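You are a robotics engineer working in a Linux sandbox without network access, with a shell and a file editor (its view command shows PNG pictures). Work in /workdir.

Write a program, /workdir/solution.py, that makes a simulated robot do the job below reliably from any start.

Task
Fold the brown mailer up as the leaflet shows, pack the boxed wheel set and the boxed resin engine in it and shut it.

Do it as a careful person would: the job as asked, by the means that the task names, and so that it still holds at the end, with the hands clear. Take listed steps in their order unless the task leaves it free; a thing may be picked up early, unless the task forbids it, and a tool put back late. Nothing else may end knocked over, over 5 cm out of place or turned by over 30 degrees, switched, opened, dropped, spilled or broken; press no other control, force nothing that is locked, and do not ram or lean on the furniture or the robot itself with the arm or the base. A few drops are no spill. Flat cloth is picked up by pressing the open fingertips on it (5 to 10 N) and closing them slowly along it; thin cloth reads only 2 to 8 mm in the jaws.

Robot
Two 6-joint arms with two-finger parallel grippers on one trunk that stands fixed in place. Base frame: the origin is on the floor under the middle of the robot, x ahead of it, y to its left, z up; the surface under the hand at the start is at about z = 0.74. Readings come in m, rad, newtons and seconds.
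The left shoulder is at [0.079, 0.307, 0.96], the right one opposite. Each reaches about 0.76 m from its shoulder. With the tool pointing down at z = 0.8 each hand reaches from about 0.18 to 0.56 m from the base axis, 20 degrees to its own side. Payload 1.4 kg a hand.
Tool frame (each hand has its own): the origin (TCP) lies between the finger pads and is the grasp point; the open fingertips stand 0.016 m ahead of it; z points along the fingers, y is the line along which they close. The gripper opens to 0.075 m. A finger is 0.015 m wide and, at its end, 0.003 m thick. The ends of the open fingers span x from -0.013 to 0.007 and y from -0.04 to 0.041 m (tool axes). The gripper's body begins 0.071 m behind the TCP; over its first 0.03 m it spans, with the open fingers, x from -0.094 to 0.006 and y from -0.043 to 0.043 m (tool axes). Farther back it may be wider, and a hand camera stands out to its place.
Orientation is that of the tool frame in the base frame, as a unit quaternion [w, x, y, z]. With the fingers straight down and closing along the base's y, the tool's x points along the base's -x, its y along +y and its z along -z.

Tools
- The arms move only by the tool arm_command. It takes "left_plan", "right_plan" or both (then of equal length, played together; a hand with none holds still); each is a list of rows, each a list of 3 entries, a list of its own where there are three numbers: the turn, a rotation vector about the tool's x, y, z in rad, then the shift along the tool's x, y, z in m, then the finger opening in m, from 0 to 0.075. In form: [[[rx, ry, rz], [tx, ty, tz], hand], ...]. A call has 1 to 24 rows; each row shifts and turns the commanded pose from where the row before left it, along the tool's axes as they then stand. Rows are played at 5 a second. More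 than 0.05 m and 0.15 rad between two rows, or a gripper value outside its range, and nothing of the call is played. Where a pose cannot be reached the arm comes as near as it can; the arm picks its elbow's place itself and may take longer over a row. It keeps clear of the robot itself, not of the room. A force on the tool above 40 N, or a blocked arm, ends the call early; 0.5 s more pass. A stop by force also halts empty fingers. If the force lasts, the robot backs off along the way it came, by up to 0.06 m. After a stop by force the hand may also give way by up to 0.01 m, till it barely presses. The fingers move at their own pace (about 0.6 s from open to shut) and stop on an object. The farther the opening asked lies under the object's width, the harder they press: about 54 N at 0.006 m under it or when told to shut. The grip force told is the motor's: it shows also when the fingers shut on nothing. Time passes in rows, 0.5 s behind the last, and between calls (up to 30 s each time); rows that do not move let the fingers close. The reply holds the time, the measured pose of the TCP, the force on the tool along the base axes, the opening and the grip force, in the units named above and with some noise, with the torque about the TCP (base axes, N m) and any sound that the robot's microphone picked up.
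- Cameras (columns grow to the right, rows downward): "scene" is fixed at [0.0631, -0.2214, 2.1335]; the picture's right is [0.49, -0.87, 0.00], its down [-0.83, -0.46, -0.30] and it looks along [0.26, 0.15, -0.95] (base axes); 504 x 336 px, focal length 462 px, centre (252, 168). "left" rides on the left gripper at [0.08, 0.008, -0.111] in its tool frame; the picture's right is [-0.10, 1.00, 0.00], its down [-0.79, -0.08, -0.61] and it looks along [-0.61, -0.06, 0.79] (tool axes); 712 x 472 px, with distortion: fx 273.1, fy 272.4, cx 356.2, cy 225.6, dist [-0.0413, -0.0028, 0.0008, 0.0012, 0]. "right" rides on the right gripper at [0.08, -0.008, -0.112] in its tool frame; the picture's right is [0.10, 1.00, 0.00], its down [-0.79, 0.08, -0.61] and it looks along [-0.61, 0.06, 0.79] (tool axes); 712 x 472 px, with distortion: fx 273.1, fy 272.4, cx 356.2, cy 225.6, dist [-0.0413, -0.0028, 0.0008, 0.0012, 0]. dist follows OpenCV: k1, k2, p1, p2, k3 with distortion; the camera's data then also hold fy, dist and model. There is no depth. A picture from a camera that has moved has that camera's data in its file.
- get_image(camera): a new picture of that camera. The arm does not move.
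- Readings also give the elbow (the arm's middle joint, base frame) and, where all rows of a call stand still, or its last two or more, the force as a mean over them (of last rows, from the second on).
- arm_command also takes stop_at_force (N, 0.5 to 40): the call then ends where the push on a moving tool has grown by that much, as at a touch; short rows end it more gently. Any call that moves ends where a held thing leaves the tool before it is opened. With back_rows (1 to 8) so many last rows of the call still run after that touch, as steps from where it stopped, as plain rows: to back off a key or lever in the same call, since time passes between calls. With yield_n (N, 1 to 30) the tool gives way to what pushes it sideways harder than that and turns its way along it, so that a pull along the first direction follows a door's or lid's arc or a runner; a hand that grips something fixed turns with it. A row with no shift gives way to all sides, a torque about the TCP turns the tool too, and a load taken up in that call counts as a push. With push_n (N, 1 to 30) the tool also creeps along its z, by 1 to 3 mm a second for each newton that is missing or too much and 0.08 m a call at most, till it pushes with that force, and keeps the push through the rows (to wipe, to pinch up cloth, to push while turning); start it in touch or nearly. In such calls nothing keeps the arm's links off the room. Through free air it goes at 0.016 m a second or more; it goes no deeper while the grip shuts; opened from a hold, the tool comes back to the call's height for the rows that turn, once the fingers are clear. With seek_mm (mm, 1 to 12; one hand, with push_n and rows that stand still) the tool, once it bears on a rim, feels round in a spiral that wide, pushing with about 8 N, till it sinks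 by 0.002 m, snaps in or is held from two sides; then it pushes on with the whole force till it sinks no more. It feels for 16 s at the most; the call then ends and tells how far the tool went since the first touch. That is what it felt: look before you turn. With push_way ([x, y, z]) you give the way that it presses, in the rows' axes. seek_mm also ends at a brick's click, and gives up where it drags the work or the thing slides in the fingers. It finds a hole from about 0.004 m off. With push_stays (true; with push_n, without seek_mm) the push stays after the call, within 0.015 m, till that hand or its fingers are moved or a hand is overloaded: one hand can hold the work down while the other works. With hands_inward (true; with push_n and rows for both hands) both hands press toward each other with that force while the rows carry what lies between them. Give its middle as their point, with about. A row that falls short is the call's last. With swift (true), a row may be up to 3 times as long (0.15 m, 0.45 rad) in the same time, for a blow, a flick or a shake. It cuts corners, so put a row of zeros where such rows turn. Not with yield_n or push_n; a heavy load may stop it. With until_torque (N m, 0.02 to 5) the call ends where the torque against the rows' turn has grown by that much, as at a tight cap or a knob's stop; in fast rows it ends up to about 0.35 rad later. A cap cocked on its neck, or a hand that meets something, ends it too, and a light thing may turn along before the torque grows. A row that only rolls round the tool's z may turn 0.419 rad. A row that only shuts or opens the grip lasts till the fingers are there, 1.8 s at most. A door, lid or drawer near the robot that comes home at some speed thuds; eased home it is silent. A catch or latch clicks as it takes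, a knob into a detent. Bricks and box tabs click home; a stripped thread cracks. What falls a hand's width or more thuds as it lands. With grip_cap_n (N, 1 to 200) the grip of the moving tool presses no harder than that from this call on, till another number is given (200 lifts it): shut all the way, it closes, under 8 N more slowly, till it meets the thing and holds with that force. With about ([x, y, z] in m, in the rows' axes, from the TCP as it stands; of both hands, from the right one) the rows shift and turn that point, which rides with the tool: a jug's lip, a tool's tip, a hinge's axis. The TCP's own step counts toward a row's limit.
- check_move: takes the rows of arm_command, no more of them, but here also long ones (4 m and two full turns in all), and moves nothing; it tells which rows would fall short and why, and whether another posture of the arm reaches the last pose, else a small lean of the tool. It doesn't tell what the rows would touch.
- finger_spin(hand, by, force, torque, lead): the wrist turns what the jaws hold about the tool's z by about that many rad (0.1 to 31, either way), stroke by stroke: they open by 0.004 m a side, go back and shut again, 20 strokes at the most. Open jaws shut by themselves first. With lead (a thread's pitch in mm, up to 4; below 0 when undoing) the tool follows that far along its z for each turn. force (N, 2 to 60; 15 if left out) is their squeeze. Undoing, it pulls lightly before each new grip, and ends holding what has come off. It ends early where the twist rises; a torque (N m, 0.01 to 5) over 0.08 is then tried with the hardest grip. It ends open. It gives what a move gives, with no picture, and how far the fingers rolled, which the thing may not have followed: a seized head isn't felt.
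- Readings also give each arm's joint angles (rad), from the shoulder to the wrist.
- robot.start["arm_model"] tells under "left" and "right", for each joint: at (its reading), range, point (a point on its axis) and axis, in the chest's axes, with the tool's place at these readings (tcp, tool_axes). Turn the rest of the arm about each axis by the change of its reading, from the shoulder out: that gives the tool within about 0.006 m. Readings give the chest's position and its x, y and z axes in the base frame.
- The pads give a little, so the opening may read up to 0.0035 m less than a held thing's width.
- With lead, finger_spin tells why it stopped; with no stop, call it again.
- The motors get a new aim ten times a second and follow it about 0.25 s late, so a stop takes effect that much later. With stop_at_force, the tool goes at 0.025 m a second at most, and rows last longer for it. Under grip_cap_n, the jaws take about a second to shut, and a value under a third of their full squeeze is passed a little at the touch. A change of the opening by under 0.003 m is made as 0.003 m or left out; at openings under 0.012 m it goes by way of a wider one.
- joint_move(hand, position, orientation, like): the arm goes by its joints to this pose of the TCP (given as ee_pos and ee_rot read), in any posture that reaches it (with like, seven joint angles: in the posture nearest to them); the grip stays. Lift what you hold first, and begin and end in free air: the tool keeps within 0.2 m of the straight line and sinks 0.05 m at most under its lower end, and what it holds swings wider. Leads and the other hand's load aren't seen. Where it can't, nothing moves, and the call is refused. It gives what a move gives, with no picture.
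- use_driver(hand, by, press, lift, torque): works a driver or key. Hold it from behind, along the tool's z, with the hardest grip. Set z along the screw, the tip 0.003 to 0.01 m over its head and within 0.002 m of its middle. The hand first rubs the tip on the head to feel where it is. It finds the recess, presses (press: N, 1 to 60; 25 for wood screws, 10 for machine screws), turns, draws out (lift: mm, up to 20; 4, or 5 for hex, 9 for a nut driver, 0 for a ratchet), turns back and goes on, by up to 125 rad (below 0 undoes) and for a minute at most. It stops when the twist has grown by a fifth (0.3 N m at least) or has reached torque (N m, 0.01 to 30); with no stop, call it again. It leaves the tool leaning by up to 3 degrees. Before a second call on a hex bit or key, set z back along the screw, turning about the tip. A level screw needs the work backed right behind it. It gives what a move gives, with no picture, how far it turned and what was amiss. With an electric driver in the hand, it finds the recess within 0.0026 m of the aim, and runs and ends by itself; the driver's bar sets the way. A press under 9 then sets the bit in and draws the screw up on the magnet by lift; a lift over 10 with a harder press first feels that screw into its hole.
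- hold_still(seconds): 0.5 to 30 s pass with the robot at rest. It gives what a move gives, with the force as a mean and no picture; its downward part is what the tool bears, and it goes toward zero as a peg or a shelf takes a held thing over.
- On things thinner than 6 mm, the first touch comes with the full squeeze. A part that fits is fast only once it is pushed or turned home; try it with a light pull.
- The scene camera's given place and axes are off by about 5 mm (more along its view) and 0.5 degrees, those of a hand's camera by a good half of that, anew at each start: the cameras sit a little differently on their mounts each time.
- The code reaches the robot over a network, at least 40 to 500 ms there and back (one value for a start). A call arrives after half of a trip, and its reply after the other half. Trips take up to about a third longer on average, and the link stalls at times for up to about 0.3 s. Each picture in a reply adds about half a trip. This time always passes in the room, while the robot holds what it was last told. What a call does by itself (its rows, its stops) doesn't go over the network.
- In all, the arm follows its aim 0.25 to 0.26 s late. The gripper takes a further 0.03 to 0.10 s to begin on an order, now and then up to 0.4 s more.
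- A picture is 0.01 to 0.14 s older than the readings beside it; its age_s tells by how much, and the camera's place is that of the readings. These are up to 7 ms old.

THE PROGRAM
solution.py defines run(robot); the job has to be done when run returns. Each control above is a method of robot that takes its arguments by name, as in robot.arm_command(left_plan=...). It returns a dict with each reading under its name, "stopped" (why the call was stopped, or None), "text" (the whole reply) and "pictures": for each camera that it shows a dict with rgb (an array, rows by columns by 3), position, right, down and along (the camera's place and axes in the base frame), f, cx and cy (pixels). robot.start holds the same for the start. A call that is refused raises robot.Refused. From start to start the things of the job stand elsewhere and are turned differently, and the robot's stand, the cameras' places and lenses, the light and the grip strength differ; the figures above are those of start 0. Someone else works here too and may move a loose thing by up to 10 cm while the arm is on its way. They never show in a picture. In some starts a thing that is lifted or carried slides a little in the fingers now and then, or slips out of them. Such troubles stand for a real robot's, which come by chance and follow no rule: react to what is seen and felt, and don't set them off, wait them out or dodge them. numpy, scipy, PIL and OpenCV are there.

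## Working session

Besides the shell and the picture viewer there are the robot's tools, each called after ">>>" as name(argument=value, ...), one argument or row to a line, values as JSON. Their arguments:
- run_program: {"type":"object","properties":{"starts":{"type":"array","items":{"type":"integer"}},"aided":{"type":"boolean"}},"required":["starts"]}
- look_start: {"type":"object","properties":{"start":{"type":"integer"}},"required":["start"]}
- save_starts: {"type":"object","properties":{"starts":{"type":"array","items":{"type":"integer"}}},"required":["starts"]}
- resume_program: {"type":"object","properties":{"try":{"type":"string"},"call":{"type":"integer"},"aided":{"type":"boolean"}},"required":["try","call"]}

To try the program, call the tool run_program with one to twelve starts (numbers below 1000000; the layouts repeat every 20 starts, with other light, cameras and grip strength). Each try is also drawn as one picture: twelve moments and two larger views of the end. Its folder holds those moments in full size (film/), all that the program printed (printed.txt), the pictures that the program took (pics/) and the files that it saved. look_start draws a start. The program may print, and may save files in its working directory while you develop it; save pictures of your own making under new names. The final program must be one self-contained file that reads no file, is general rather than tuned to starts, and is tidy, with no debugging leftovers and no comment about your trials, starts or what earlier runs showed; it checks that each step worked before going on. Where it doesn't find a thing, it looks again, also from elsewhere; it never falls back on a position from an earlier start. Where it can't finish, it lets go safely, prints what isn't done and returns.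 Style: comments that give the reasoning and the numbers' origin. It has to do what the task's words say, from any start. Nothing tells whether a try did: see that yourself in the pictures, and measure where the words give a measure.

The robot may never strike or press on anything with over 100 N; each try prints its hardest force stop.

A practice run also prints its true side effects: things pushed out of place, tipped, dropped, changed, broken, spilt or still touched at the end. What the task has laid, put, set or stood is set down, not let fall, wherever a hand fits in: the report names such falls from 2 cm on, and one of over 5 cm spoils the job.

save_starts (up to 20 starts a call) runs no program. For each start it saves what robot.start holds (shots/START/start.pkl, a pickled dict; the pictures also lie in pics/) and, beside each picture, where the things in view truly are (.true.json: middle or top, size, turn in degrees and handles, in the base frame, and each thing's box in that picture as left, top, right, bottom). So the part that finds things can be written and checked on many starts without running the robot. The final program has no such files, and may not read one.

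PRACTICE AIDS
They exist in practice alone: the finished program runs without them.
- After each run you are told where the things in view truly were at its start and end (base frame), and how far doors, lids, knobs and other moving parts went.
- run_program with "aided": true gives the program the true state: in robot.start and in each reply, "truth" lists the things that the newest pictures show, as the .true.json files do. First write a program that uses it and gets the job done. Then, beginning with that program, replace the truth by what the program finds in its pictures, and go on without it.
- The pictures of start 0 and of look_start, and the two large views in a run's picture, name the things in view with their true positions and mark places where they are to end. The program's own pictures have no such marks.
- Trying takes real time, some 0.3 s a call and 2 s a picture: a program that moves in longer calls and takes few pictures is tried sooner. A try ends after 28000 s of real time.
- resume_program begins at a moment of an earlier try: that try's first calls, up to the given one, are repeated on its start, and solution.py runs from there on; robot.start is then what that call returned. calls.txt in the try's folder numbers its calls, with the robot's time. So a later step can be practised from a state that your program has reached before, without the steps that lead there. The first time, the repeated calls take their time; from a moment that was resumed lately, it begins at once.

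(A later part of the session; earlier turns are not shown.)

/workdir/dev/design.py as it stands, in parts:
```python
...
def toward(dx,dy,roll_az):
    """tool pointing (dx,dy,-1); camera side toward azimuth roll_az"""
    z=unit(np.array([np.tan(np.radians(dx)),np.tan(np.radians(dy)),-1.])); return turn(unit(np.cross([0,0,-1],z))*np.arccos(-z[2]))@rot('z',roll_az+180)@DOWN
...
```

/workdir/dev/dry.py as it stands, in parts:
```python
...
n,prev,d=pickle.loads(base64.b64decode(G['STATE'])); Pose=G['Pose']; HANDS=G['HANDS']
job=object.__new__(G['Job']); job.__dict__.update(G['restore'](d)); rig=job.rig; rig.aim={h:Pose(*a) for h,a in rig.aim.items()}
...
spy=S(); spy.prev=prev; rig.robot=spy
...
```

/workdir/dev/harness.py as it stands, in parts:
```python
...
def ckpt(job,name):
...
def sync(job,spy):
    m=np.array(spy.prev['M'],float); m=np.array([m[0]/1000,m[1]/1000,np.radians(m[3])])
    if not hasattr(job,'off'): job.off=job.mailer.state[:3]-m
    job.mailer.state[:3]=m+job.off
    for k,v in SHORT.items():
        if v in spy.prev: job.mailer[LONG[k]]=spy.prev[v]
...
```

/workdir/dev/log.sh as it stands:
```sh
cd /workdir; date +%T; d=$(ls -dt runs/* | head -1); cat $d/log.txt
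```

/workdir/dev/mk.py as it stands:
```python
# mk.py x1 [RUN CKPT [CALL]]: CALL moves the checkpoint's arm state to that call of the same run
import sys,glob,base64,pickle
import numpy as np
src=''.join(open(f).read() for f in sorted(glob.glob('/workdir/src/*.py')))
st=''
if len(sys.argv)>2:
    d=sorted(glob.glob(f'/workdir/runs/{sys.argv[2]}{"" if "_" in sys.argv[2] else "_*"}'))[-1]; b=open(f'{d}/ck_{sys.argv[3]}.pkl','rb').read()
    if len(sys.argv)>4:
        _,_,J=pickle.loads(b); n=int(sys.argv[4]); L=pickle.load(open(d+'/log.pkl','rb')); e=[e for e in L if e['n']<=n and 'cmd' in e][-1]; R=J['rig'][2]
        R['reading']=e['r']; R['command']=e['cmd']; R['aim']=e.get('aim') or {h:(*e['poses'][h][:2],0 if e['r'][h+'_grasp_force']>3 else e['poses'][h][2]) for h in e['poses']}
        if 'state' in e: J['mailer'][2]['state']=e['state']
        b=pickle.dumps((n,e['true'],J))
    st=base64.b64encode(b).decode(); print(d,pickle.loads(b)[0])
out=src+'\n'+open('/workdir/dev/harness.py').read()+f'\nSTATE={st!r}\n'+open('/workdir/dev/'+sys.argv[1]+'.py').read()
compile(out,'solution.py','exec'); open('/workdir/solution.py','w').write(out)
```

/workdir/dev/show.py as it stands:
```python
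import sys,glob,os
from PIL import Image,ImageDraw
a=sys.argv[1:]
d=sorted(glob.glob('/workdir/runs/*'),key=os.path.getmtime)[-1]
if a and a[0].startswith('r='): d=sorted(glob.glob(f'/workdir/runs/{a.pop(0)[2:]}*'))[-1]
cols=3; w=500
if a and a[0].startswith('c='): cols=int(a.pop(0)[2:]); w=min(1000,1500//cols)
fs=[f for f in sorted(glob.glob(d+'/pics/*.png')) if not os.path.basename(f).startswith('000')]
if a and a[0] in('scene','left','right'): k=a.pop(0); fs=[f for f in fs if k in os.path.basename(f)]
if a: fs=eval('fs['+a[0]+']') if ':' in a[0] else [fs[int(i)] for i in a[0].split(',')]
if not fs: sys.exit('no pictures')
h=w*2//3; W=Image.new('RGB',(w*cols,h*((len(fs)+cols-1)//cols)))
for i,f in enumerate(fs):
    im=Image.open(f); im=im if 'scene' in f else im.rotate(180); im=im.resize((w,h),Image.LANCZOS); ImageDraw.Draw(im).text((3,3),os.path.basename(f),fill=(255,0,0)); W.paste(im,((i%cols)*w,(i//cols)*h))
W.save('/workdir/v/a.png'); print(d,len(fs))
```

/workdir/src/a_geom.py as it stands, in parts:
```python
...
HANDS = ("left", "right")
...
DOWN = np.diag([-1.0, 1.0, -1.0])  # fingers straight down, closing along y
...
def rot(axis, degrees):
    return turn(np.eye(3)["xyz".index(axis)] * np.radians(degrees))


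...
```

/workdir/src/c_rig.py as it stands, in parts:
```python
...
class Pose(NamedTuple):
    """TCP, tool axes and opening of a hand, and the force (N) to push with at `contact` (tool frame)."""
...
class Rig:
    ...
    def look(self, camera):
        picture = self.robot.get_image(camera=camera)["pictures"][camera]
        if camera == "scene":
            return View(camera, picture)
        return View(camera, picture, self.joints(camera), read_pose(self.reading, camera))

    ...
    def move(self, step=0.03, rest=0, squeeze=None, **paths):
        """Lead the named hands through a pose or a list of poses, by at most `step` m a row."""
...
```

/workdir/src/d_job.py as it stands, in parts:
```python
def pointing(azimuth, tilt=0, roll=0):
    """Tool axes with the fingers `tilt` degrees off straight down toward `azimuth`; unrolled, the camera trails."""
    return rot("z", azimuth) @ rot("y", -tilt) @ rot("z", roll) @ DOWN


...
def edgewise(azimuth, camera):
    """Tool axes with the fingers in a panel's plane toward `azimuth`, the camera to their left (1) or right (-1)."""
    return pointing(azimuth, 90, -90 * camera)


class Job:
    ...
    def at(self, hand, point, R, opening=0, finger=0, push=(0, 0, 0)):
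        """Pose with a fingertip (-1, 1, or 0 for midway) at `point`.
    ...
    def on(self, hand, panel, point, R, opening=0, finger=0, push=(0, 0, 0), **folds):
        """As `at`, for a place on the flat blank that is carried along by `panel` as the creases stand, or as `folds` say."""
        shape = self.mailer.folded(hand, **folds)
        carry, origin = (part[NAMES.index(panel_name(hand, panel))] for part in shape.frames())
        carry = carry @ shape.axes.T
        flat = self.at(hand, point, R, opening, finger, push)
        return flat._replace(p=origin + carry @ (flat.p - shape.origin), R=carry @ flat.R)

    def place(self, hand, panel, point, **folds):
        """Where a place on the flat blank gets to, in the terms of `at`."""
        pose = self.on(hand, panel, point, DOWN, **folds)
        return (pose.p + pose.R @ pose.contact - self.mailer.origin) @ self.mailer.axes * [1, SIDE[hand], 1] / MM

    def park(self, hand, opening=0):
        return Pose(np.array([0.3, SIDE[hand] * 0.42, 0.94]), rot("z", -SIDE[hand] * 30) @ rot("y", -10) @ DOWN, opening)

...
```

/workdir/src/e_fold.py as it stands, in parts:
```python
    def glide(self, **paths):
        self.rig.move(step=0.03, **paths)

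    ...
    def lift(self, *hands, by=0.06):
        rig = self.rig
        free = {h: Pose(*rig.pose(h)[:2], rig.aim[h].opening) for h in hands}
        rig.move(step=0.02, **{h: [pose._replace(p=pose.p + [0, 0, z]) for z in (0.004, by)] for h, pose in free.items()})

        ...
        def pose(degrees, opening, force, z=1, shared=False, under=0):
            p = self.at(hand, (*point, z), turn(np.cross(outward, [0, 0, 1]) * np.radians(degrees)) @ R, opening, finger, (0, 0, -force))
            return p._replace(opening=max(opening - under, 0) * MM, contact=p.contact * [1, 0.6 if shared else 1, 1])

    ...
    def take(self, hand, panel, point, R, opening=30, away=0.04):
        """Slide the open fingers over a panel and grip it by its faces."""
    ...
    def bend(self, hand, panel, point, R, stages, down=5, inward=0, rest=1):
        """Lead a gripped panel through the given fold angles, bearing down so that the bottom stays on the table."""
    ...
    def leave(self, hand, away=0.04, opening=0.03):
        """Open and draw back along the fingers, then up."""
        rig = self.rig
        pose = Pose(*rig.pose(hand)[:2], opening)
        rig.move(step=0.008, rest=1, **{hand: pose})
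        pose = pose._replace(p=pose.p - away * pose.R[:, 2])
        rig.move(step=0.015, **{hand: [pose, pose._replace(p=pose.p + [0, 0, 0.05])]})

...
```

View /workdir/v/a.png

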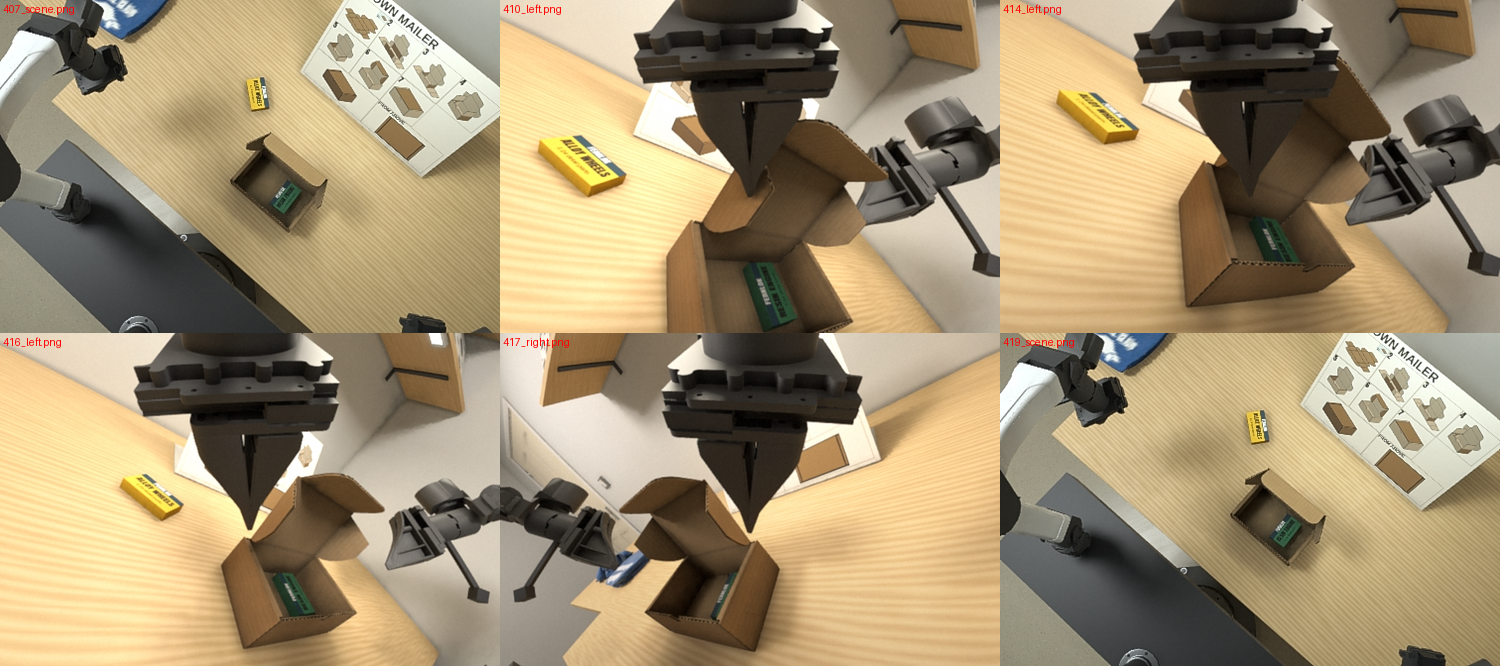

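```bash
cd /workdir && cat > dev/x1.py <<'E'
def experiment(job,spy):
    rig=job.rig; at=job.at; spy.verbose=True
    sync(job,spy); h,o='right','left'
    def W(h,w,L,out=0,up=0,f=0): return at(h,job.place(h,'wing',(192,119,-1.4),wing=w,lid=L)+[0,out+3,up],toward(15,-45,170),0,0,(0,-f,0))
    g=('wing',(196,117),edgewise(-142,-1))
    job.take(h,*g,30); job.bend(h,*g,[dict(wing=94,lid=-4)],down=3)
    job.glide(**{o:[W(o,62,0,70,30),W(o,62,-4,20)]})
    rig.move(step=0.006,**{o:[W(o,62,-4),W(o,80,-4),W(o,100,-4,f=1.2)]}); rig.look(o)
    for L in (10,20,30,40):
        job.mailer['lid']=L; job.mailer['left wing']=100; job.mailer['right wing']=94
        rig.move(step=0.008,**{o:W(o,100,L,f=1.2),h:job.on(h,'wing',(*g[1],0),g[2],push=(0,0,-3))})
    rig.look(o)
    job.glide(**{o:[W(o,100,40,30,10),W(o,100,40,90,40)]}); rig.look(o); ckpt(job,'held')
    job.leave(h,0.05,0.02); rig.look(h)
    job.glide(**{h:job.park(h) for h in HANDS}); rig.look('scene')
    sync(job,spy); ckpt(job,'in')
    def N(L,T,up=0,extra=0):
        a=job.place(h,'flap',(268,0,-1.4),lid=L,flap=T); b=job.place(h,'lid',(192,0,-1.4),lid=L,flap=T); d=b-a
        return at(h,(a+b)/2+[0,0,up],pointing(0,np.degrees(np.arctan2(d[2],d[0])),-90),min(75,np.linalg.norm(d)+extra))
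    L=max(job.mailer['lid'],30); T=job.mailer['flap']
    job.glide(**{h:[N(L,T,50,9),N(L,T,15,9)]})
    for L,T in ((L+4,T+5),(45,75),(50,95),(52,110),(53,120),(60,120),(66,118),(72,112)):
        job.mailer['lid']=L; job.mailer['flap']=T
        rig.move(step=0.006,rest=1,**{h:N(L,T)})
        if L in(53,66): rig.look(h)
E
python3 dev/mk.py x1 077 end && python3 dev/dry.py
```

```text
/workdir/runs/077_start16 345
near r:T:-5(f+1@42) job.take(h,*g,30); job.bend(h,*g,[dict(wing=94,lid
near r:T:-10(u+1@56) job.take(h,*g,30); job.bend(h,*g,[dict(wing=94,lid
body 6 gap 99 (21, 'r3') rig.move(step=0.008,**{o:W(o,100,L,f=1.2),h:job.on
near r:T:-10(u+1@59) hand: pose}) < job.leave(h,0.05,0.02); rig.look(h)
body 9 gap 99 (21, 'r3') rig.move(step=0.008, rest=1, **{hand: pose}) < job.leave(h,0.05,0.02); rig.look(h)
PATH right T:-3(f+1@1 row5/8) rig.move(step=0.015, **{hand: [pose, pose._replace < job.leave(h,0.05,0.02); rig.look(h)
body -23 gap 99 (17, 'r3') rig.move(step=0.015, **{hand: [pose, pose._replace < job.leave(h,0.05,0.02); rig.look(h)
body 7 gap 99 (17, 'r3') job.glide(**{h:job.park(h) for h in HANDS}); rig.l
UNREACHABLE [['j4:-56', 'j4:-44']] job.glide(**{h:[N(L,T,50,9),N(L,T,15,9)]})
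body 99 gap 99 (2, 'r4') job.glide(**{h:[N(L,T,50,9),N(L,T,15,9)]})
UNREACHABLE [['j4:-22']] rig.move(step=0.006,rest=1,**{h:N(L,T)})
body 99 gap 99 (2, 'r4') rig.move(step=0.006,rest=1,**{h:N(L,T)})
UNREACHABLE [['j4:4']] rig.move(step=0.006,rest=1,**{h:N(L,T)})
body 99 gap 99 (4, 'r4') rig.move(step=0.006,rest=1,**{h:N(L,T)})
dry ok, 43 s
```

```bash
cd /workdir && cat > dev/x1.py <<'E'
def experiment(job,spy):
    rig=job.rig; at=job.at; spy.verbose=True
    sync(job,spy); h,o='right','left'
    def W(h,w,L,out=0,up=0,f=0): return at(h,job.place(h,'wing',(188,121,-1.4),wing=w,lid=L)+[0,out+3,up],toward(15,-48,170),0,0,(0,-f,0))
    g=('wing',(188,128),edgewise(-129,-1))
    job.take(h,*g,30); job.bend(h,*g,[dict(wing=93,lid=-4)],down=3)
    job.glide(**{o:[W(o,62,0,70,30),W(o,62,-4,20)]})
    rig.move(step=0.006,**{o:[W(o,62,-4),W(o,80,-4),W(o,100,-4,f=1.2)]}); rig.look(o)
    for L in (10,20,30):
        job.mailer['lid']=L; job.mailer['left wing']=100; job.mailer['right wing']=93 if L<25 else 86
        rig.move(step=0.008,**{o:W(o,100,L,f=1.2),h:job.on(h,'wing',(*g[1],0),g[2],push=(0,0,-3))})
    rig.look(o)
    job.glide(**{o:[W(o,100,30,30,10),W(o,100,30,90,40)]}); ckpt(job,'held')
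    P=Pose(*rig.pose(h)[:2],0.014); rig.move(step=0.008,**{h:[P,P._replace(p=P.p-0.02*P.R[:,2])]}); job.glide(**{h:at(h,(-40,130,120),pointing(-30,60),14)})
    job.glide(**{h:job.park(h) for h in HANDS}); rig.look('scene')
    sync(job,spy); ckpt(job,'in')
    D=lambda L,up=0,f=0:at(h,job.place(h,'flap',(240,0,-1.4),lid=L)+[0,0,up],pointing(0,24),20,0,(0,0,-f))
    job.glide(**{h:[D(20,40),D(20,10)]}); rig.move(step=0.007,rest=8,**{h:[D(L,0,f) for L,f in((25,0),(35,2),(45,2),(58,2))]}); job.mailer['lid']=52; job.lift(h); rig.look(h); sync(job,spy); ckpt(job,'low')
    def N(L,T,up=0,extra=0):
        a=job.place(h,'flap',(268,0,-1.4),lid=L,flap=T); b=job.place(h,'lid',(192,0,-1.4),lid=L,flap=T); d=b-a
        return at(h,(a+b)/2+[0,0,up],pointing(0,max(4,np.degrees(np.arctan2(d[2],d[0]))),-90),min(75,np.linalg.norm(d)+extra))
    L=job.mailer['lid']; T=job.mailer['flap']
    job.glide(**{h:[N(L,T,50,9),N(L,T,20,9)]})
    for L,T in ((52,T+5),(53,75),(53,95),(53,110),(53,120),(60,120),(66,118),(72,112)):
        job.mailer['lid']=L; job.mailer['flap']=T
        rig.move(step=0.006,rest=1,**{h:N(L,T)})
        if T in(110,118): rig.look(h)
E
python3 dev/mk.py x1 077 end && python3 dev/dry.py
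```

```text
/workdir/runs/077_start16 345
near r:T:2(u+1@47) job.take(h,*g,30); job.bend(h,*g,[dict(wing=93,lid
body 8 gap 99 (10, 'r4') rig.move(step=0.008,**{o:W(o,100,L,f=1.2),h:job.on
body -6 gap 99 (7, 'r4') P=Pose(*rig.pose(h)[:2],0.014); rig.move(step=0.00
body -2 gap 99 (9, 'r3') P=Pose(*rig.pose(h)[:2],0.014); rig.move(step=0.00
near r:T:-4(f-1@44) job.glide(**{h:[D(20,40),D(20,10)]}); rig.move(ste
dry ok, 54 s
```

```bash
cd /workdir && sed -i 's/job.take(h,\*g,30); job.bend(h,\*g,\[dict(wing=93,lid=-4)\],down=3)/job.take(h,*g,30); job.mailer.state[0]+=0.025; job.bend(h,*g,[dict(wing=70)],down=0); job.bend(h,*g,[dict(wing=93,lid=-4)],down=3)/' dev/x1.py && python3 dev/mk.py x1 077 end && python3 dev/dry.py
```

```text
/workdir/runs/077_start16 345
near r:T:2(u+1@47) job.take(h,*g,30); job.mailer.state[0]+=0.025; job
body 19 gap 99 (8, 'r4') P=Pose(*rig.pose(h)[:2],0.014); rig.move(step=0.00
near r:T:-4(f-1@44) job.glide(**{h:[D(20,40),D(20,10)]}); rig.move(ste
dry ok, 56 s
```

>>> resume_program(
  try="077_start16",
  call=345,
  aided=true,
)

```text
start 16: the program ran to its end; ended at 879 s after 21 calls; force stops 0; side effects: none; picture: runs/079_start16/film.png
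truly, at the start (base frame, m): brown mailer middle [0.39, -0.045, 0.741], turned -90.0 degrees; boxed wheel set middle [0.571, 0.189, 0.749], turned -130.0 degrees; brown mailer inside top [0.394, -0.045, 0.743], turned -90.0 degrees; boxed resin engine middle [0.573, -0.282, 0.749], turned -49.0 degrees; brown mailer right inner wall middle [0.39, -0.239, 0.741], turned to 0.0 degrees (shut 90.0, open 0.0); brown mailer right wall top middle [0.39, -0.205, 0.741], turned to 0.0 degrees (shut 90.0, open 0.0); brown mailer right front ear middle [0.303, -0.16, 0.741], turned to -0.0 degrees (shut 90.0, open 0.0); brown mailer left inner wall middle [0.389, 0.149, 0.741], turned to 0.0 degrees (shut 90.0, open 0.0); folded blue t-shirt middle [0.56, 0.653, 0.771], turned -89.0 degrees; brown mailer right outer wall middle [0.39, -0.17, 0.741], turned to -0.0 degrees (shut 90.0, open 0.0); folded blue t-shirt middle [0.563, 0.657, 0.75], turned -91.0 degrees; brown mailer left wall top middle [0.389, 0.115, 0.741], turned to 0.0 degrees (shut 90.0, open 0.0)
truly, at the end (base frame, m): brown mailer middle [0.434, -0.013, 0.741], turned -93.0 degrees; boxed wheel set middle [0.571, 0.189, 0.749], turned -130.0 degrees; brown mailer inside top [0.438, -0.014, 0.743], turned -93.0 degrees; boxed resin engine middle [0.438, -0.046, 0.752], turned 0.0 degrees; brown mailer tuck flap middle [0.441, -0.014, 0.921], turned to 59.2 degrees (shut 90.0, open 0.0); brown mailer lid middle [0.479, -0.016, 0.858], turned to 11.2 degrees (shut 90.0, open 0.0); brown mailer right lid wing middle [0.454, -0.108, 0.854], turned to 62.2 degrees (shut 90.0, open 0.0); brown mailer left lid wing middle [0.464, 0.078, 0.854], turned to 61.6 degrees (shut 90.0, open 0.0); brown mailer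 front wall middle [0.378, -0.011, 0.773], turned to 90.2 degrees (shut 90.0, open 0.0); brown mailer right wall top middle [0.43, -0.104, 0.804], turned to 92.2 degrees (shut 90.0, open 0.0); brown mailer left wall top middle [0.439, 0.077, 0.804], turned to 92.9 degrees (shut 90.0, open 0.0); brown mailer right inner wall middle [0.43, -0.1, 0.773], turned to 87.2 degrees (shut 90.0, open 0.0); brown mailer right outer wall middle [0.429, -0.107, 0.773], turned to 89.6 degrees (shut 90.0, open 0.0); brown mailer left inner wall middle [0.439, 0.073, 0.773], turned to 86.5 degrees (shut 90.0, open 0.0); brown mailer back wall middle [0.491, -0.016, 0.773], turned to 90.5 degrees (shut 90.0, open 0.0); brown mailer left outer wall middle [0.439, 0.08, 0.773], turned to 89.6 degrees (shut 90.0, open 0.0)
truly, parts that move: brown mailer right inner wall turns from 90 (shut) to 0 (open) degrees: 0 at the start, 0 to 87.2 on the way, 87.2 at the end; brown mailer right wall top turns from 90 (shut) to 0 (open) degrees: 0 at the start, 0 to 92.2 on the way, 92.2 at the end; brown mailer right front ear turns from 90 (shut) to 0 (open) degrees: -0 at the start, -0 to -0 on the way, -0 at the end; brown mailer left inner wall turns from 90 (shut) to 0 (open) degrees: 0 at the start, 0 to 86.5 on the way, 86.5 at the end; brown mailer right outer wall turns from 90 (shut) to 0 (open) degrees: -0 at the start, -0 to 89.6 on the way, 89.6 at the end; brown mailer left wall top turns from 90 (shut) to 0 (open) degrees: 0 at the start, 0 to 92.9 on the way, 92.9 at the end; brown mailer right lid wing turns from 90 (shut) to 0 (open) degrees: 62.9 at the start, 61.6 to 91.4 on the way, 62.2 at the end; brown mailer left lid wing turns from 90 (shut) to 0 (open) degrees: 62 at the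 start, 61.6 to 95.9 on the way, 61.6 at the end
EXC
```

```bash
cd /workdir && sh dev/log.sh; python3 dev/show.py -6:
```

```text
21:21:50
346  R -5,106,169|8,133,167 F1.4,-0.6,-1.8 g30/0  
347  R 18,92,139|32,119,137 F0.8,-0.5,-1.3 g30/0  
348  R 27,104,139 F0.9,-0.5,-1.3 g2/56 M=(404,-10,1,-2,0) resin=(409,-42,3,1,0) rw=62 
349  R 24,100,140 F1.0,-0.3,-1.5 g2/57 M=(427,-10,1,-1,0) resin=(433,-42,3,2,0) rw=68 
350  R 17,82,138 F1.3,-0.0,-4.4 g2/57 M=(428,-10,1,-1,0) resin=(433,-42,3,1,0) rw=91 L=-4 
351  L 31,124,132 F-0.1,1.0,0.9  
352  L 28,81,133 F-0.0,-0.7,0.8 lw=96 
353 pic left  
354  L 11,81,124 F0.2,-1.1,0.4 R -0,83,127 F3.0,-0.1,-5.5 g2/57 M=(429,-10,1,-1,0) resin=(434,-43,3,1,0) lw=95 L=9 
355  L 2,80,116 F0.2,-1.0,0.3 R -10,83,115 F4.2,-0.7,-5.5 g2/58 M=(432,-11,1,-2,0) resin=(437,-44,3,1,0) L=18 
356  L -7,79,106 F-0.1,-0.4,0.5 R -18,90,103 F5.2,-1.2,-4.8 g2/58 M=(434,-14,2,-3,1) resin=(438,-46,4,0,1) lw=93 rw=84 L=28 
357 pic left B=91 
358  L -7,169,145 F0.2,0.5,0.7 M=(434,-14,1,-3,1) lw=84 
CKPT held 358
359  R -40,88,106|-40,102,107 F3.2,-0.3,-1.5 g14/0 M=(433,-14,0,-3,0) resin=(438,-46,3,0,0) rw=63 lw=62 L=10 
360  R -43,125,123|-36,137,123 F3.1,-1.9,-3.3 g14/0  
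361  L -130,431,184 F-0.1,-0.0,-0.3 R -135,411,184 F0.3,0.2,-0.6  
362 pic scene  
CKPT in 362
363  R 6,-9,188|6,10,187 F0.8,-0.2,-2.0 g19/0 T=55 
364  R -49,-6,119|-50,13,119 F-0.3,-0.2,-2.6 g19/0 M=(434,-13,0,-3,0) T=68 L=11 rw=62 
365  R -50,-2,181|-50,17,181 F0.1,-0.1,-0.5 g19/0 T=59 B=90 
366 pic right  
CKPT low 366
[('experiment', 'job.glide(**{h:[N(L,T,50,9),N(L,T,20,9)]})'), ('glide', 'self.rig.move(step=0.03, **paths)'), ('move', 'raise Trouble("a pose is out of reach")')] Trouble('a pose is out of reach')
CKPT end 366
/workdir/runs/079_start16 5
```

View /workdir/v/a.png

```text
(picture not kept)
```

```bash
cd /workdir && cp dev/x1.py dev/x_wings.py && cat > dev/x1.py <<'E'
def experiment(job,spy):
    rig=job.rig; at=job.at; spy.verbose=True
    sync(job,spy); h,o='right','left'
    def N(L,T=None,off=(0,0,0),f=0,tilt=17,w=75):
        b=job.place(o,'lid',(193,0,-1.4),lid=L)
        if T:
            d=b-job.place(o,'flap',(266,0,-1.4),lid=L,flap=T); tilt=np.degrees(np.arctan2(d[2],d[0])); w=np.linalg.norm(d)
        R=pointing(0,tilt,-90)
        return at(o,b+off,R,w,np.sign(R[0,1]),(0,0,-f))
    job.glide(**{o:[N(28,None,(0,140,30)),N(28,None,(8,100,5))]}); rig.move(step=0.015,**{o:N(28,None,(8,0,5))}); rig.move(step=0.004,rest=1,**{o:[N(29),N(30,f=2)]}); rig.look(o)
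    P=Pose(*rig.pose(h)[:2],0.014); rig.move(step=0.008,**{h:[P,P._replace(p=P.p-0.02*P.R[:,2])]}); job.glide(**{h:[at(h,(-40,150,110),pointing(-30,60),14),job.park(h)]})
    job.mailer['left wing']=job.mailer['right wing']=90
    for L in (40,52):
        job.mailer['lid']=L; rig.move(step=0.006,rest=1,**{o:N(L,f=3)})
    sync(job,spy); ckpt(job,'low')
    for L,T in ((53,95),(53,110),(53,120),(60,120),(66,118),(72,112)):
        job.mailer['lid']=L; job.mailer['flap']=T
        rig.move(step=0.006,rest=1,**{o:N(L,T,f=2)})
        if T in(110,118,112): rig.look(o)
E
python3 dev/mk.py x1 079 held && python3 dev/dry.py
```

```text
/workdir/runs/079_start16 358
PATH left T:4(u-1@53 row15/16) lw:5(f-1@-6 row15/16) job.glide(**{o:[N(28,None,(0,140,30)),N(28,None,(8
PATH left T:5(u-1@53 row2/7) job.glide(**{o:[N(28,None,(0,140,30)),N(28,None,(8
body 99 gap 3 (25, 'l4') job.glide(**{o:[N(28,None,(0,140,30)),N(28,None,(8
body 99 gap 2 (26, 'l4') job.glide(**{o:[N(28,None,(0,140,30)),N(28,None,(8
body 19 gap 1 (8, 'r4') P=Pose(*rig.pose(h)[:2],0.014); rig.move(step=0.00
body 23 gap 3 (12, 'r3') P=Pose(*rig.pose(h)[:2],0.014); rig.move(step=0.00
near l:T:4(f-1@44) job.mailer['lid']=L; rig.move(step=0.006,rest=1,**
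dry ok, 26 s
```

```bash
cd /workdir && sed -i 's/(193,0,-1.4)/(193,40,-1.4)/; s/(266,0,-1.4)/(266,40,-1.4)/; s/(0,140,30)/(0,110,30)/; s/(8,100,5)/(6,70,8)/; s/(8,0,5)/(6,0,8)/' dev/x1.py && python3 dev/mk.py x1 079 held && python3 dev/dry.py
```

```text
/workdir/runs/079_start16 358
PATH left T:5(u-1@51 row15/16) job.glide(**{o:[N(28,None,(0,110,30)),N(28,None,(6
body 99 gap 12 (31, 'l4') job.glide(**{o:[N(28,None,(0,110,30)),N(28,None,(6
body 99 gap 2 (32, 'l4') job.glide(**{o:[N(28,None,(0,110,30)),N(28,None,(6
body 19 gap 6 (8, 'r4') P=Pose(*rig.pose(h)[:2],0.014); rig.move(step=0.00
near l:T:4(f-1@44) job.mailer['lid']=L; rig.move(step=0.006,rest=1,**
dry ok, 25 s
```

>>> resume_program(
  try="079_start16",
  call=358,
  aided=true,
)

```text
start 16: the program ran to its end; ended at 888 s after 18 calls; force stops 0; side effects: swap mailer lid is still touched; swap mailer flap is still touched; picture: runs/080_start16/film.png
truly, at the start (base frame, m): brown mailer middle [0.39, -0.045, 0.741], turned -90.0 degrees; boxed wheel set middle [0.571, 0.189, 0.749], turned -130.0 degrees; brown mailer inside top [0.394, -0.045, 0.743], turned -90.0 degrees; boxed resin engine middle [0.573, -0.282, 0.749], turned -49.0 degrees; brown mailer right inner wall middle [0.39, -0.239, 0.741], turned to 0.0 degrees (shut 90.0, open 0.0); brown mailer right wall top middle [0.39, -0.205, 0.741], turned to 0.0 degrees (shut 90.0, open 0.0); brown mailer right front ear middle [0.303, -0.16, 0.741], turned to -0.0 degrees (shut 90.0, open 0.0); brown mailer left inner wall middle [0.389, 0.149, 0.741], turned to 0.0 degrees (shut 90.0, open 0.0); folded blue t-shirt middle [0.56, 0.653, 0.771], turned -89.0 degrees; brown mailer right outer wall middle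 [0.39, -0.17, 0.741], turned to -0.0 degrees (shut 90.0, open 0.0); folded blue t-shirt middle [0.563, 0.657, 0.75], turned -91.0 degrees; brown mailer left wall top middle [0.389, 0.115, 0.741], turned to 0.0 degrees (shut 90.0, open 0.0)
truly, at the end (base frame, m): brown mailer middle [0.366, -0.019, 0.741], turned -82.0 degrees; boxed wheel set middle [0.571, 0.189, 0.749], turned -130.0 degrees; brown mailer inside top [0.37, -0.018, 0.743], turned -82.0 degrees; boxed resin engine middle [0.38, -0.05, 0.752], turned 11.0 degrees; brown mailer lid middle [0.399, -0.014, 0.855], turned to 21.9 degrees (shut 90.0, open 0.0); brown mailer left lid wing middle [0.367, 0.076, 0.847], turned to 60.8 degrees (shut 90.0, open 0.0); brown mailer tuck flap middle [0.352, -0.021, 0.894], turned to 89.7 degrees (shut 90.0, open 0.0); brown mailer left wall top middle [0.353, 0.07, 0.804], turned to 94.1 degrees (shut 90.0, open 0.0); brown mailer back wall middle [0.421, -0.011, 0.773], turned to 91.2 degrees (shut 90.0, open 0.0); brown mailer left inner wall middle [0.353, 0.067, 0.773], turned to 86.3 degrees (shut 90.0, open 0.0); brown mailer left outer wall middle [0.352, 0.074, 0.773], turned to 89.6 degrees (shut 90.0, open 0.0); brown mailer left front ear middle [0.322, 0.066, 0.772], turned to 89.5 degrees (shut 90.0, open 0.0); brown mailer front wall middle [0.31, -0.027, 0.773], turned to 90.2 degrees (shut 90.0, open 0.0); brown mailer right lid wing middle [0.394, -0.109, 0.847], turned to 61.0 degrees (shut 90.0, open 0.0); brown mailer right wall top middle [0.379, -0.108, 0.804], turned to 94.1 degrees (shut 90.0, open 0.0); brown mailer right inner wall middle [0.379, -0.105, 0.773], turned to 86.3 degrees (shut 90.0, open 0.0)
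truly, parts that move: brown mailer right inner wall turns from 90 (shut) to 0 (open) degrees: 0 at the start, 0 to 87.2 on the way, 86.3 at the end; brown mailer right wall top turns from 90 (shut) to 0 (open) degrees: 0 at the start, 0 to 94.1 on the way, 94.1 at the end; brown mailer right front ear turns from 90 (shut) to 0 (open) degrees: -0 at the start, -0 to -0 on the way, -0 at the end; brown mailer left inner wall turns from 90 (shut) to 0 (open) degrees: 0 at the start, 0 to 86.5 on the way, 86.3 at the end; brown mailer right outer wall turns from 90 (shut) to 0 (open) degrees: -0 at the start, -0 to 89.6 on the way, 89.6 at the end; brown mailer left wall top turns from 90 (shut) to 0 (open) degrees: 0 at the start, 0 to 94.1 on the way, 94.1 at the end; brown mailer right lid wing turns from 90 (shut) to 0 (open) degrees: 62.9 at the start, 61 to 91.4 on the way, 61 at the end; brown mailer left lid wing turns from 90 (shut) to 0 (open) degrees: 62 at the start, 60.8 to 95.9 on the way, 60.8 at the end
```

```bash
cd /workdir && sh dev/log.sh; python3 dev/show.py -6:
```

```text
21:34:03
359  L -42,109,115|30,109,137 F0.0,-0.2,0.4 g75/0 M=(433,-14,1,-2,0) resin=(438,-46,4,0,0) 
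360  L -42,39,113|29,39,135 F-0.5,-0.1,0.9 g75/0 resin=(438,-46,3,0,0) 
361  L -51,40,102|20,40,124 F-0.8,-0.2,-0.5 g75/0 M=(432,-14,1,-1,0) resin=(437,-46,3,1,0) rw=85 
362 pic left  
363  R -43,85,107|-42,99,108 F2.4,-0.3,-0.7 g14/0 M=(420,-12,0,0,0) resin=(427,-44,3,3,0) L=17 rw=63 lw=62 
364  R -123,412,184 F0.2,0.4,-0.5 M=(419,-11,0,1,0) resin=(426,-43,3,3,0) L=16 T=55 
365  L -59,38,95|12,38,117 F-1.1,-0.1,-1.3 g75/1 M=(413,-12,0,2,0) resin=(421,-44,3,4,0) L=20 T=57 
366  L -62,37,89|9,38,113 F-1.6,-0.0,-2.0 g75/0 M=(409,-12,0,2,0) resin=(418,-44,3,5,0) T=62 
CKPT low 366
367  L -42,32,100|7,33,112 F-1.2,0.6,-1.7 g51/12 M=(376,-19,1,9,0) resin=(390,-50,3,11,0) L=13 T=68 rw=62 {'stopped': 'stopped in row 4 (left hand): the held thing left the tool; the commanded pose is now the measured one'}
368  L -41,30,101|7,31,113 F-1.2,0.8,-2.0 g50/4 R -132,403,183 F0.4,0.1,-0.0 M=(375,-19,2,8,1) resin=(389,-51,4,10,1) 
369  L -40,28,97|4,30,114 F-0.2,1.5,-2.4 g47/32 M=(372,-17,3,6,2) resin=(384,-50,5,9,2) L=16 T=71 
370 pic left  
371  L -40,28,93|2,30,113 F0.1,1.7,-2.1 g47/57 M=(372,-17,3,6,1) resin=(385,-50,4,9,1) L=20 
372  L -35,30,89|4,32,115 F0.2,1.0,-3.5 g47/55 M=(370,-17,2,7,1) resin=(383,-49,4,10,1) L=21 T=79 
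373  L -30,30,86|5,34,116 F-0.6,0.4,-4.7 g47/55 M=(367,-18,0,9,0) resin=(381,-50,3,11,0) T=86 rt=93 
374 pic left lw=61 
375  L -26,30,85|6,33,118 F-1.8,0.4,-5.7 g47/34 M=(366,-19,0,8,0) resin=(380,-50,3,11,0) L=22 T=90 lt=94 rw=61 rt=94 ri=86 
376 pic left  
CKPT end 376
/workdir/runs/080_start16 4
```

View /workdir/v/a.png

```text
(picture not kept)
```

```bash
cd /workdir && cat > dev/x1.py <<'E'
def experiment(job,spy):
    rig=job.rig; at=job.at; spy.verbose=True
    sync(job,spy); T0=job.mailer['flap']; L0=job.mailer['lid']
    def S(h,L,T,out=0,up=0,f=0,roll=0):
        R=rot('y',-L-roll)@rot('x',-64)@DOWN
        return at(h,job.place(h,'flap',(272,48,-1.4),lid=L,flap=T)+[0,out,up],R,72,-1 if R[2,1]<0 else 1,(0,-f,-f/2))
    both=lambda *a:{h:[S(h,*b) for b in a] for h in HANDS}
    job.glide(**both((L0,T0,110,30),(L0,T0,55,10)))
    rig.move(step=0.006,rest=1,**both((L0,T0,20,9),(L0,T0,0,8,1))); rig.look('left')
    job.mailer['left wing']=job.mailer['right wing']=97
    for L in (L0+2,10,20,30,40,50):
        job.mailer['lid']=L; job.mailer['flap']=T0+8
        rig.move(step=0.007,**both((L,T0+8,0,0,1,max(0,L-25)*0.4)))
        if L in(20,50): rig.look('left')
    h,o='right','left'
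    def N(L,T=None,off=(0,0,0),f=0,tilt=17,w=75):
        b=job.place(h,'lid',(193,10,-1.4),lid=L)
        if T:
            d=b-job.place(h,'flap',(266,10,-1.4),lid=L,flap=T); tilt=np.degrees(np.arctan2(d[2],d[0])); w=np.linalg.norm(d)
        R=pointing(0,tilt,-90)
        return at(h,b+off,R,w,np.sign(R[0,1]),(0,0,-f))
    job.glide(**{h:S(h,50,T0+8,70,30)}); sync(job,spy); ckpt(job,'held')
    job.glide(**{h:[N(50,None,(0,90,50),tilt=12),N(50,None,(0,0,30),tilt=8)]}); rig.move(step=0.004,rest=1,**{h:[N(50,tilt=5),N(51,f=2,tilt=5)]}); rig.look(h)
    job.glide(**{o:[S(o,50,T0+8,60,15),job.park(o)]})
    sync(job,spy); ckpt(job,'low')
    for L,T in ((53,85),(53,100),(53,110),(53,120),(60,120),(66,118),(72,112)):
        job.mailer['lid']=L; job.mailer['flap']=T
        rig.move(step=0.006,rest=1,squeeze=20,**{h:N(L,T,f=2)})
        if T in(110,118,112): rig.look(h)
E
python3 dev/mk.py x1 077 end && python3 dev/dry.py
```

```text
/workdir/runs/077_start16 345
body 99 gap 99 (2, 'l4') job.glide(**both((L0,T0,110,30),(L0,T0,55,10)))
body 96 gap 15 (25, 'r4') job.glide(**{h:[N(50,None,(0,90,50),tilt=12),N(50,
body 99 gap 8 (25, 'r4') job.glide(**{h:[N(50,None,(0,90,50),tilt=12),N(50,
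dry ok, 37 s
```

```bash
cd /workdir && sed -i 's/(193,10,-1.4)/(193,25,-1.4)/; s/(266,10,-1.4)/(266,25,-1.4)/' dev/x1.py && python3 dev/mk.py x1 077 end && python3 dev/dry.py
```

```text
/workdir/runs/077_start16 345
body 99 gap 99 (2, 'l4') job.glide(**both((L0,T0,110,30),(L0,T0,55,10)))
body 99 gap 14 (27, 'r4') job.glide(**{h:[N(50,None,(0,90,50),tilt=12),N(50,
dry ok, 37 s
```

>>> resume_program(
  try="077_start16",
  call=345,
  aided=true,
)

```text
start 16: the program ran to its end; ended at 878 s after 26 calls; force stops 0; side effects: swap mailer front is still touched; picture: runs/081_start16/film.png
truly, at the start (base frame, m): brown mailer middle [0.39, -0.045, 0.741], turned -90.0 degrees; boxed wheel set middle [0.571, 0.189, 0.749], turned -130.0 degrees; brown mailer inside top [0.394, -0.045, 0.743], turned -90.0 degrees; boxed resin engine middle [0.573, -0.282, 0.749], turned -49.0 degrees; brown mailer right inner wall middle [0.39, -0.239, 0.741], turned to 0.0 degrees (shut 90.0, open 0.0); brown mailer right wall top middle [0.39, -0.205, 0.741], turned to 0.0 degrees (shut 90.0, open 0.0); brown mailer right front ear middle [0.303, -0.16, 0.741], turned to -0.0 degrees (shut 90.0, open 0.0); brown mailer left inner wall middle [0.389, 0.149, 0.741], turned to 0.0 degrees (shut 90.0, open 0.0); folded blue t-shirt middle [0.56, 0.653, 0.771], turned -89.0 degrees; brown mailer right outer wall middle [0.39, -0.17, 0.741], turned to -0.0 degrees (shut 90.0, open 0.0); folded blue t-shirt middle [0.563, 0.657, 0.75], turned -91.0 degrees; brown mailer left wall top middle [0.389, 0.115, 0.741], turned to 0.0 degrees (shut 90.0, open 0.0)
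truly, at the end (base frame, m): brown mailer middle [0.382, -0.007, 0.741], turned -91.0 degrees; boxed wheel set middle [0.571, 0.189, 0.749], turned -130.0 degrees; brown mailer inside top [0.386, -0.007, 0.743], turned -91.0 degrees; boxed resin engine middle [0.385, -0.04, 0.752], turned 2.0 degrees; brown mailer front wall middle [0.325, -0.006, 0.773], turned to 90.2 degrees (shut 90.0, open 0.0); brown mailer right wall top middle [0.38, -0.097, 0.804], turned to 92.1 degrees (shut 90.0, open 0.0); brown mailer right front ear middle [0.349, -0.096, 0.772], turned to 89.5 degrees (shut 90.0, open 0.0); brown mailer right inner wall middle [0.38, -0.093, 0.773], turned to 87.3 degrees (shut 90.0, open 0.0); brown mailer right outer wall middle [0.38, -0.1, 0.773], turned to 89.6 degrees (shut 90.0, open 0.0); brown mailer lid middle [0.432, -0.008, 0.859], turned to 5.5 degrees (shut 90.0, open 0.0); brown mailer right lid wing middle [0.41, -0.1, 0.857], turned to 62.2 degrees (shut 90.0, open 0.0); brown mailer back wall middle [0.438, -0.008, 0.773], turned to 90.3 degrees (shut 90.0, open 0.0); brown mailer tuck flap middle [0.401, -0.007, 0.925], turned to 60.9 degrees (shut 90.0, open 0.0); brown mailer left wall top middle [0.383, 0.083, 0.804], turned to 92.8 degrees (shut 90.0, open 0.0); brown mailer left inner wall middle [0.383, 0.08, 0.773], turned to 86.6 degrees (shut 90.0, open 0.0); brown mailer left outer wall middle [0.383, 0.087, 0.773], turned to 89.6 degrees (shut 90.0, open 0.0)
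truly, parts that move: brown mailer right inner wall turns from 90 (shut) to 0 (open) degrees: 0 at the start, 0 to 87.3 on the way, 87.3 at the end; brown mailer right wall top turns from 90 (shut) to 0 (open) degrees: 0 at the start, 0 to 92.2 on the way, 92.1 at the end; brown mailer right front ear turns from 90 (shut) to 0 (open) degrees: -0 at the start, -0 to 89.5 on the way, 89.5 at the end; brown mailer left inner wall turns from 90 (shut) to 0 (open) degrees: 0 at the start, 0 to 86.6 on the way, 86.6 at the end; brown mailer right outer wall turns from 90 (shut) to 0 (open) degrees: -0 at the start, -0 to 89.6 on the way, 89.6 at the end; brown mailer left wall top turns from 90 (shut) to 0 (open) degrees: 0 at the start, 0 to 92.9 on the way, 92.8 at the end; brown mailer right lid wing turns from 90 (shut) to 0 (open) degrees: 62.9 at the start, 62.2 to 63.2 on the way, 62.2 at the end; brown mailer left lid wing turns from 90 (shut) to 0 (open) degrees: 62 at the start, 61.7 to 62.1 on the way, 61.7 at the end
```

```bash
cd /workdir && sh dev/log.sh; python3 dev/show.py -7:-1
```

```text
21:40:18
346  L 45,100,209|37,131,145 F-0.3,1.9,0.4 g72/0 R 41,104,214|33,136,149 F0.6,-0.7,-0.2 g72/0  
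347  L 44,48,208|36,80,144 F0.9,-1.3,0.1 g72/0 R 42,50,209|34,83,145 F0.7,-2.3,0.1 g72/0 M=(372,-12,0,0,0) resin=(379,-45,3,3,0) L=-4 B=90 
348 pic left  
349  L 36,47,194|30,80,130 F0.9,-1.2,0.4 g72/0 R 33,50,196|27,83,132 F0.2,-2.0,-0.1 g72/0 M=(367,-12,0,-1,0) resin=(373,-44,3,3,0) 
350  L 6,48,188|18,80,124 F-1.1,-0.3,-0.4 g72/0 R 1,51,192|13,83,128 F-0.3,-3.0,-1.0 g72/0 M=(358,-11,0,-1,0) resin=(364,-44,3,3,0) L=-2 B=91 
351  L -15,48,180|8,80,119 F-0.4,-1.6,-0.9 g72/0 R -18,51,182|5,82,121 F-0.7,-3.2,-2.0 g72/0 M=(355,-11,0,-1,0) resin=(362,-44,3,3,0) T=64 L=4 
352 pic left T=65 
353  L -32,49,166|3,80,111 F0.0,-2.7,-1.7 g72/2 R -36,51,168|-2,82,113 F0.2,-4.8,-2.1 g72/1 T=89 L=12 
354  L -49,44,152|-1,74,108 F-0.2,0.5,-2.6 g72/1 R -54,47,154|-6,77,109 F0.6,-3.3,-3.3 g72/0 M=(356,-11,0,0,0) T=100 L=20 
355  L -58,44,133|-0,75,102 F-0.7,1.1,-2.5 g72/1 R -62,46,135|-4,76,105 F0.3,-2.3,-3.5 g72/1 M=(355,-11,0,0,0) resin=(361,-44,3,3,0) rw=62 T=116 
356 pic left  
357  R -68,118,153|-18,150,112 F-0.4,-0.5,-0.6 g72/0 M=(354,-12,0,-1,0) resin=(360,-45,3,3,0) 
CKPT held 357
358  R -79,34,136|-5,34,146 F0.9,-1.0,-2.1 g75/0 M=(355,-11,0,1,0) resin=(361,-44,3,4,0) T=117 L=18 
359  R -85,29,104|-10,29,108 F1.1,-0.1,-1.7 g75/0 M=(356,-14,0,5,0) resin=(363,-47,3,7,0) T=126 L=11 
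360 pic right  
361  L -66,432,183 F0.1,-0.0,0.2 M=(380,-8,0,0,0) resin=(384,-42,3,3,0) T=86 L=8 B=90 li=87 
CKPT low 361
362  R -62,28,101|-5,28,106 F0.3,-0.1,-0.7 g57/0 M=(382,-7,8,-1,7) resin=(387,-41,10,2,7) T=72 L=6 
363  R -57,28,93|-8,28,103 F0.4,0.0,-0.3 g50/0 M=(382,-7,0,-1,0) resin=(386,-40,3,2,0) T=61 
364  R -49,29,91|-7,29,104 F0.4,-0.0,-0.5 g44/0  
365 pic right  
366  R -44,30,90|-9,29,104 F0.6,0.1,-0.9 g38/0  
367  R -48,29,77|-14,29,95 F0.5,0.2,-0.6 g38/0  
368  R -51,29,67|-16,29,89 F0.9,0.2,-0.8 g41/0  
369 pic right  
370  R -50,27,63|-15,28,90 F1.8,0.1,-3.0 g44/0 resin=(385,-40,3,2,0) 
371 pic right  
CKPT end 371
/workdir/runs/081_start16 6
```

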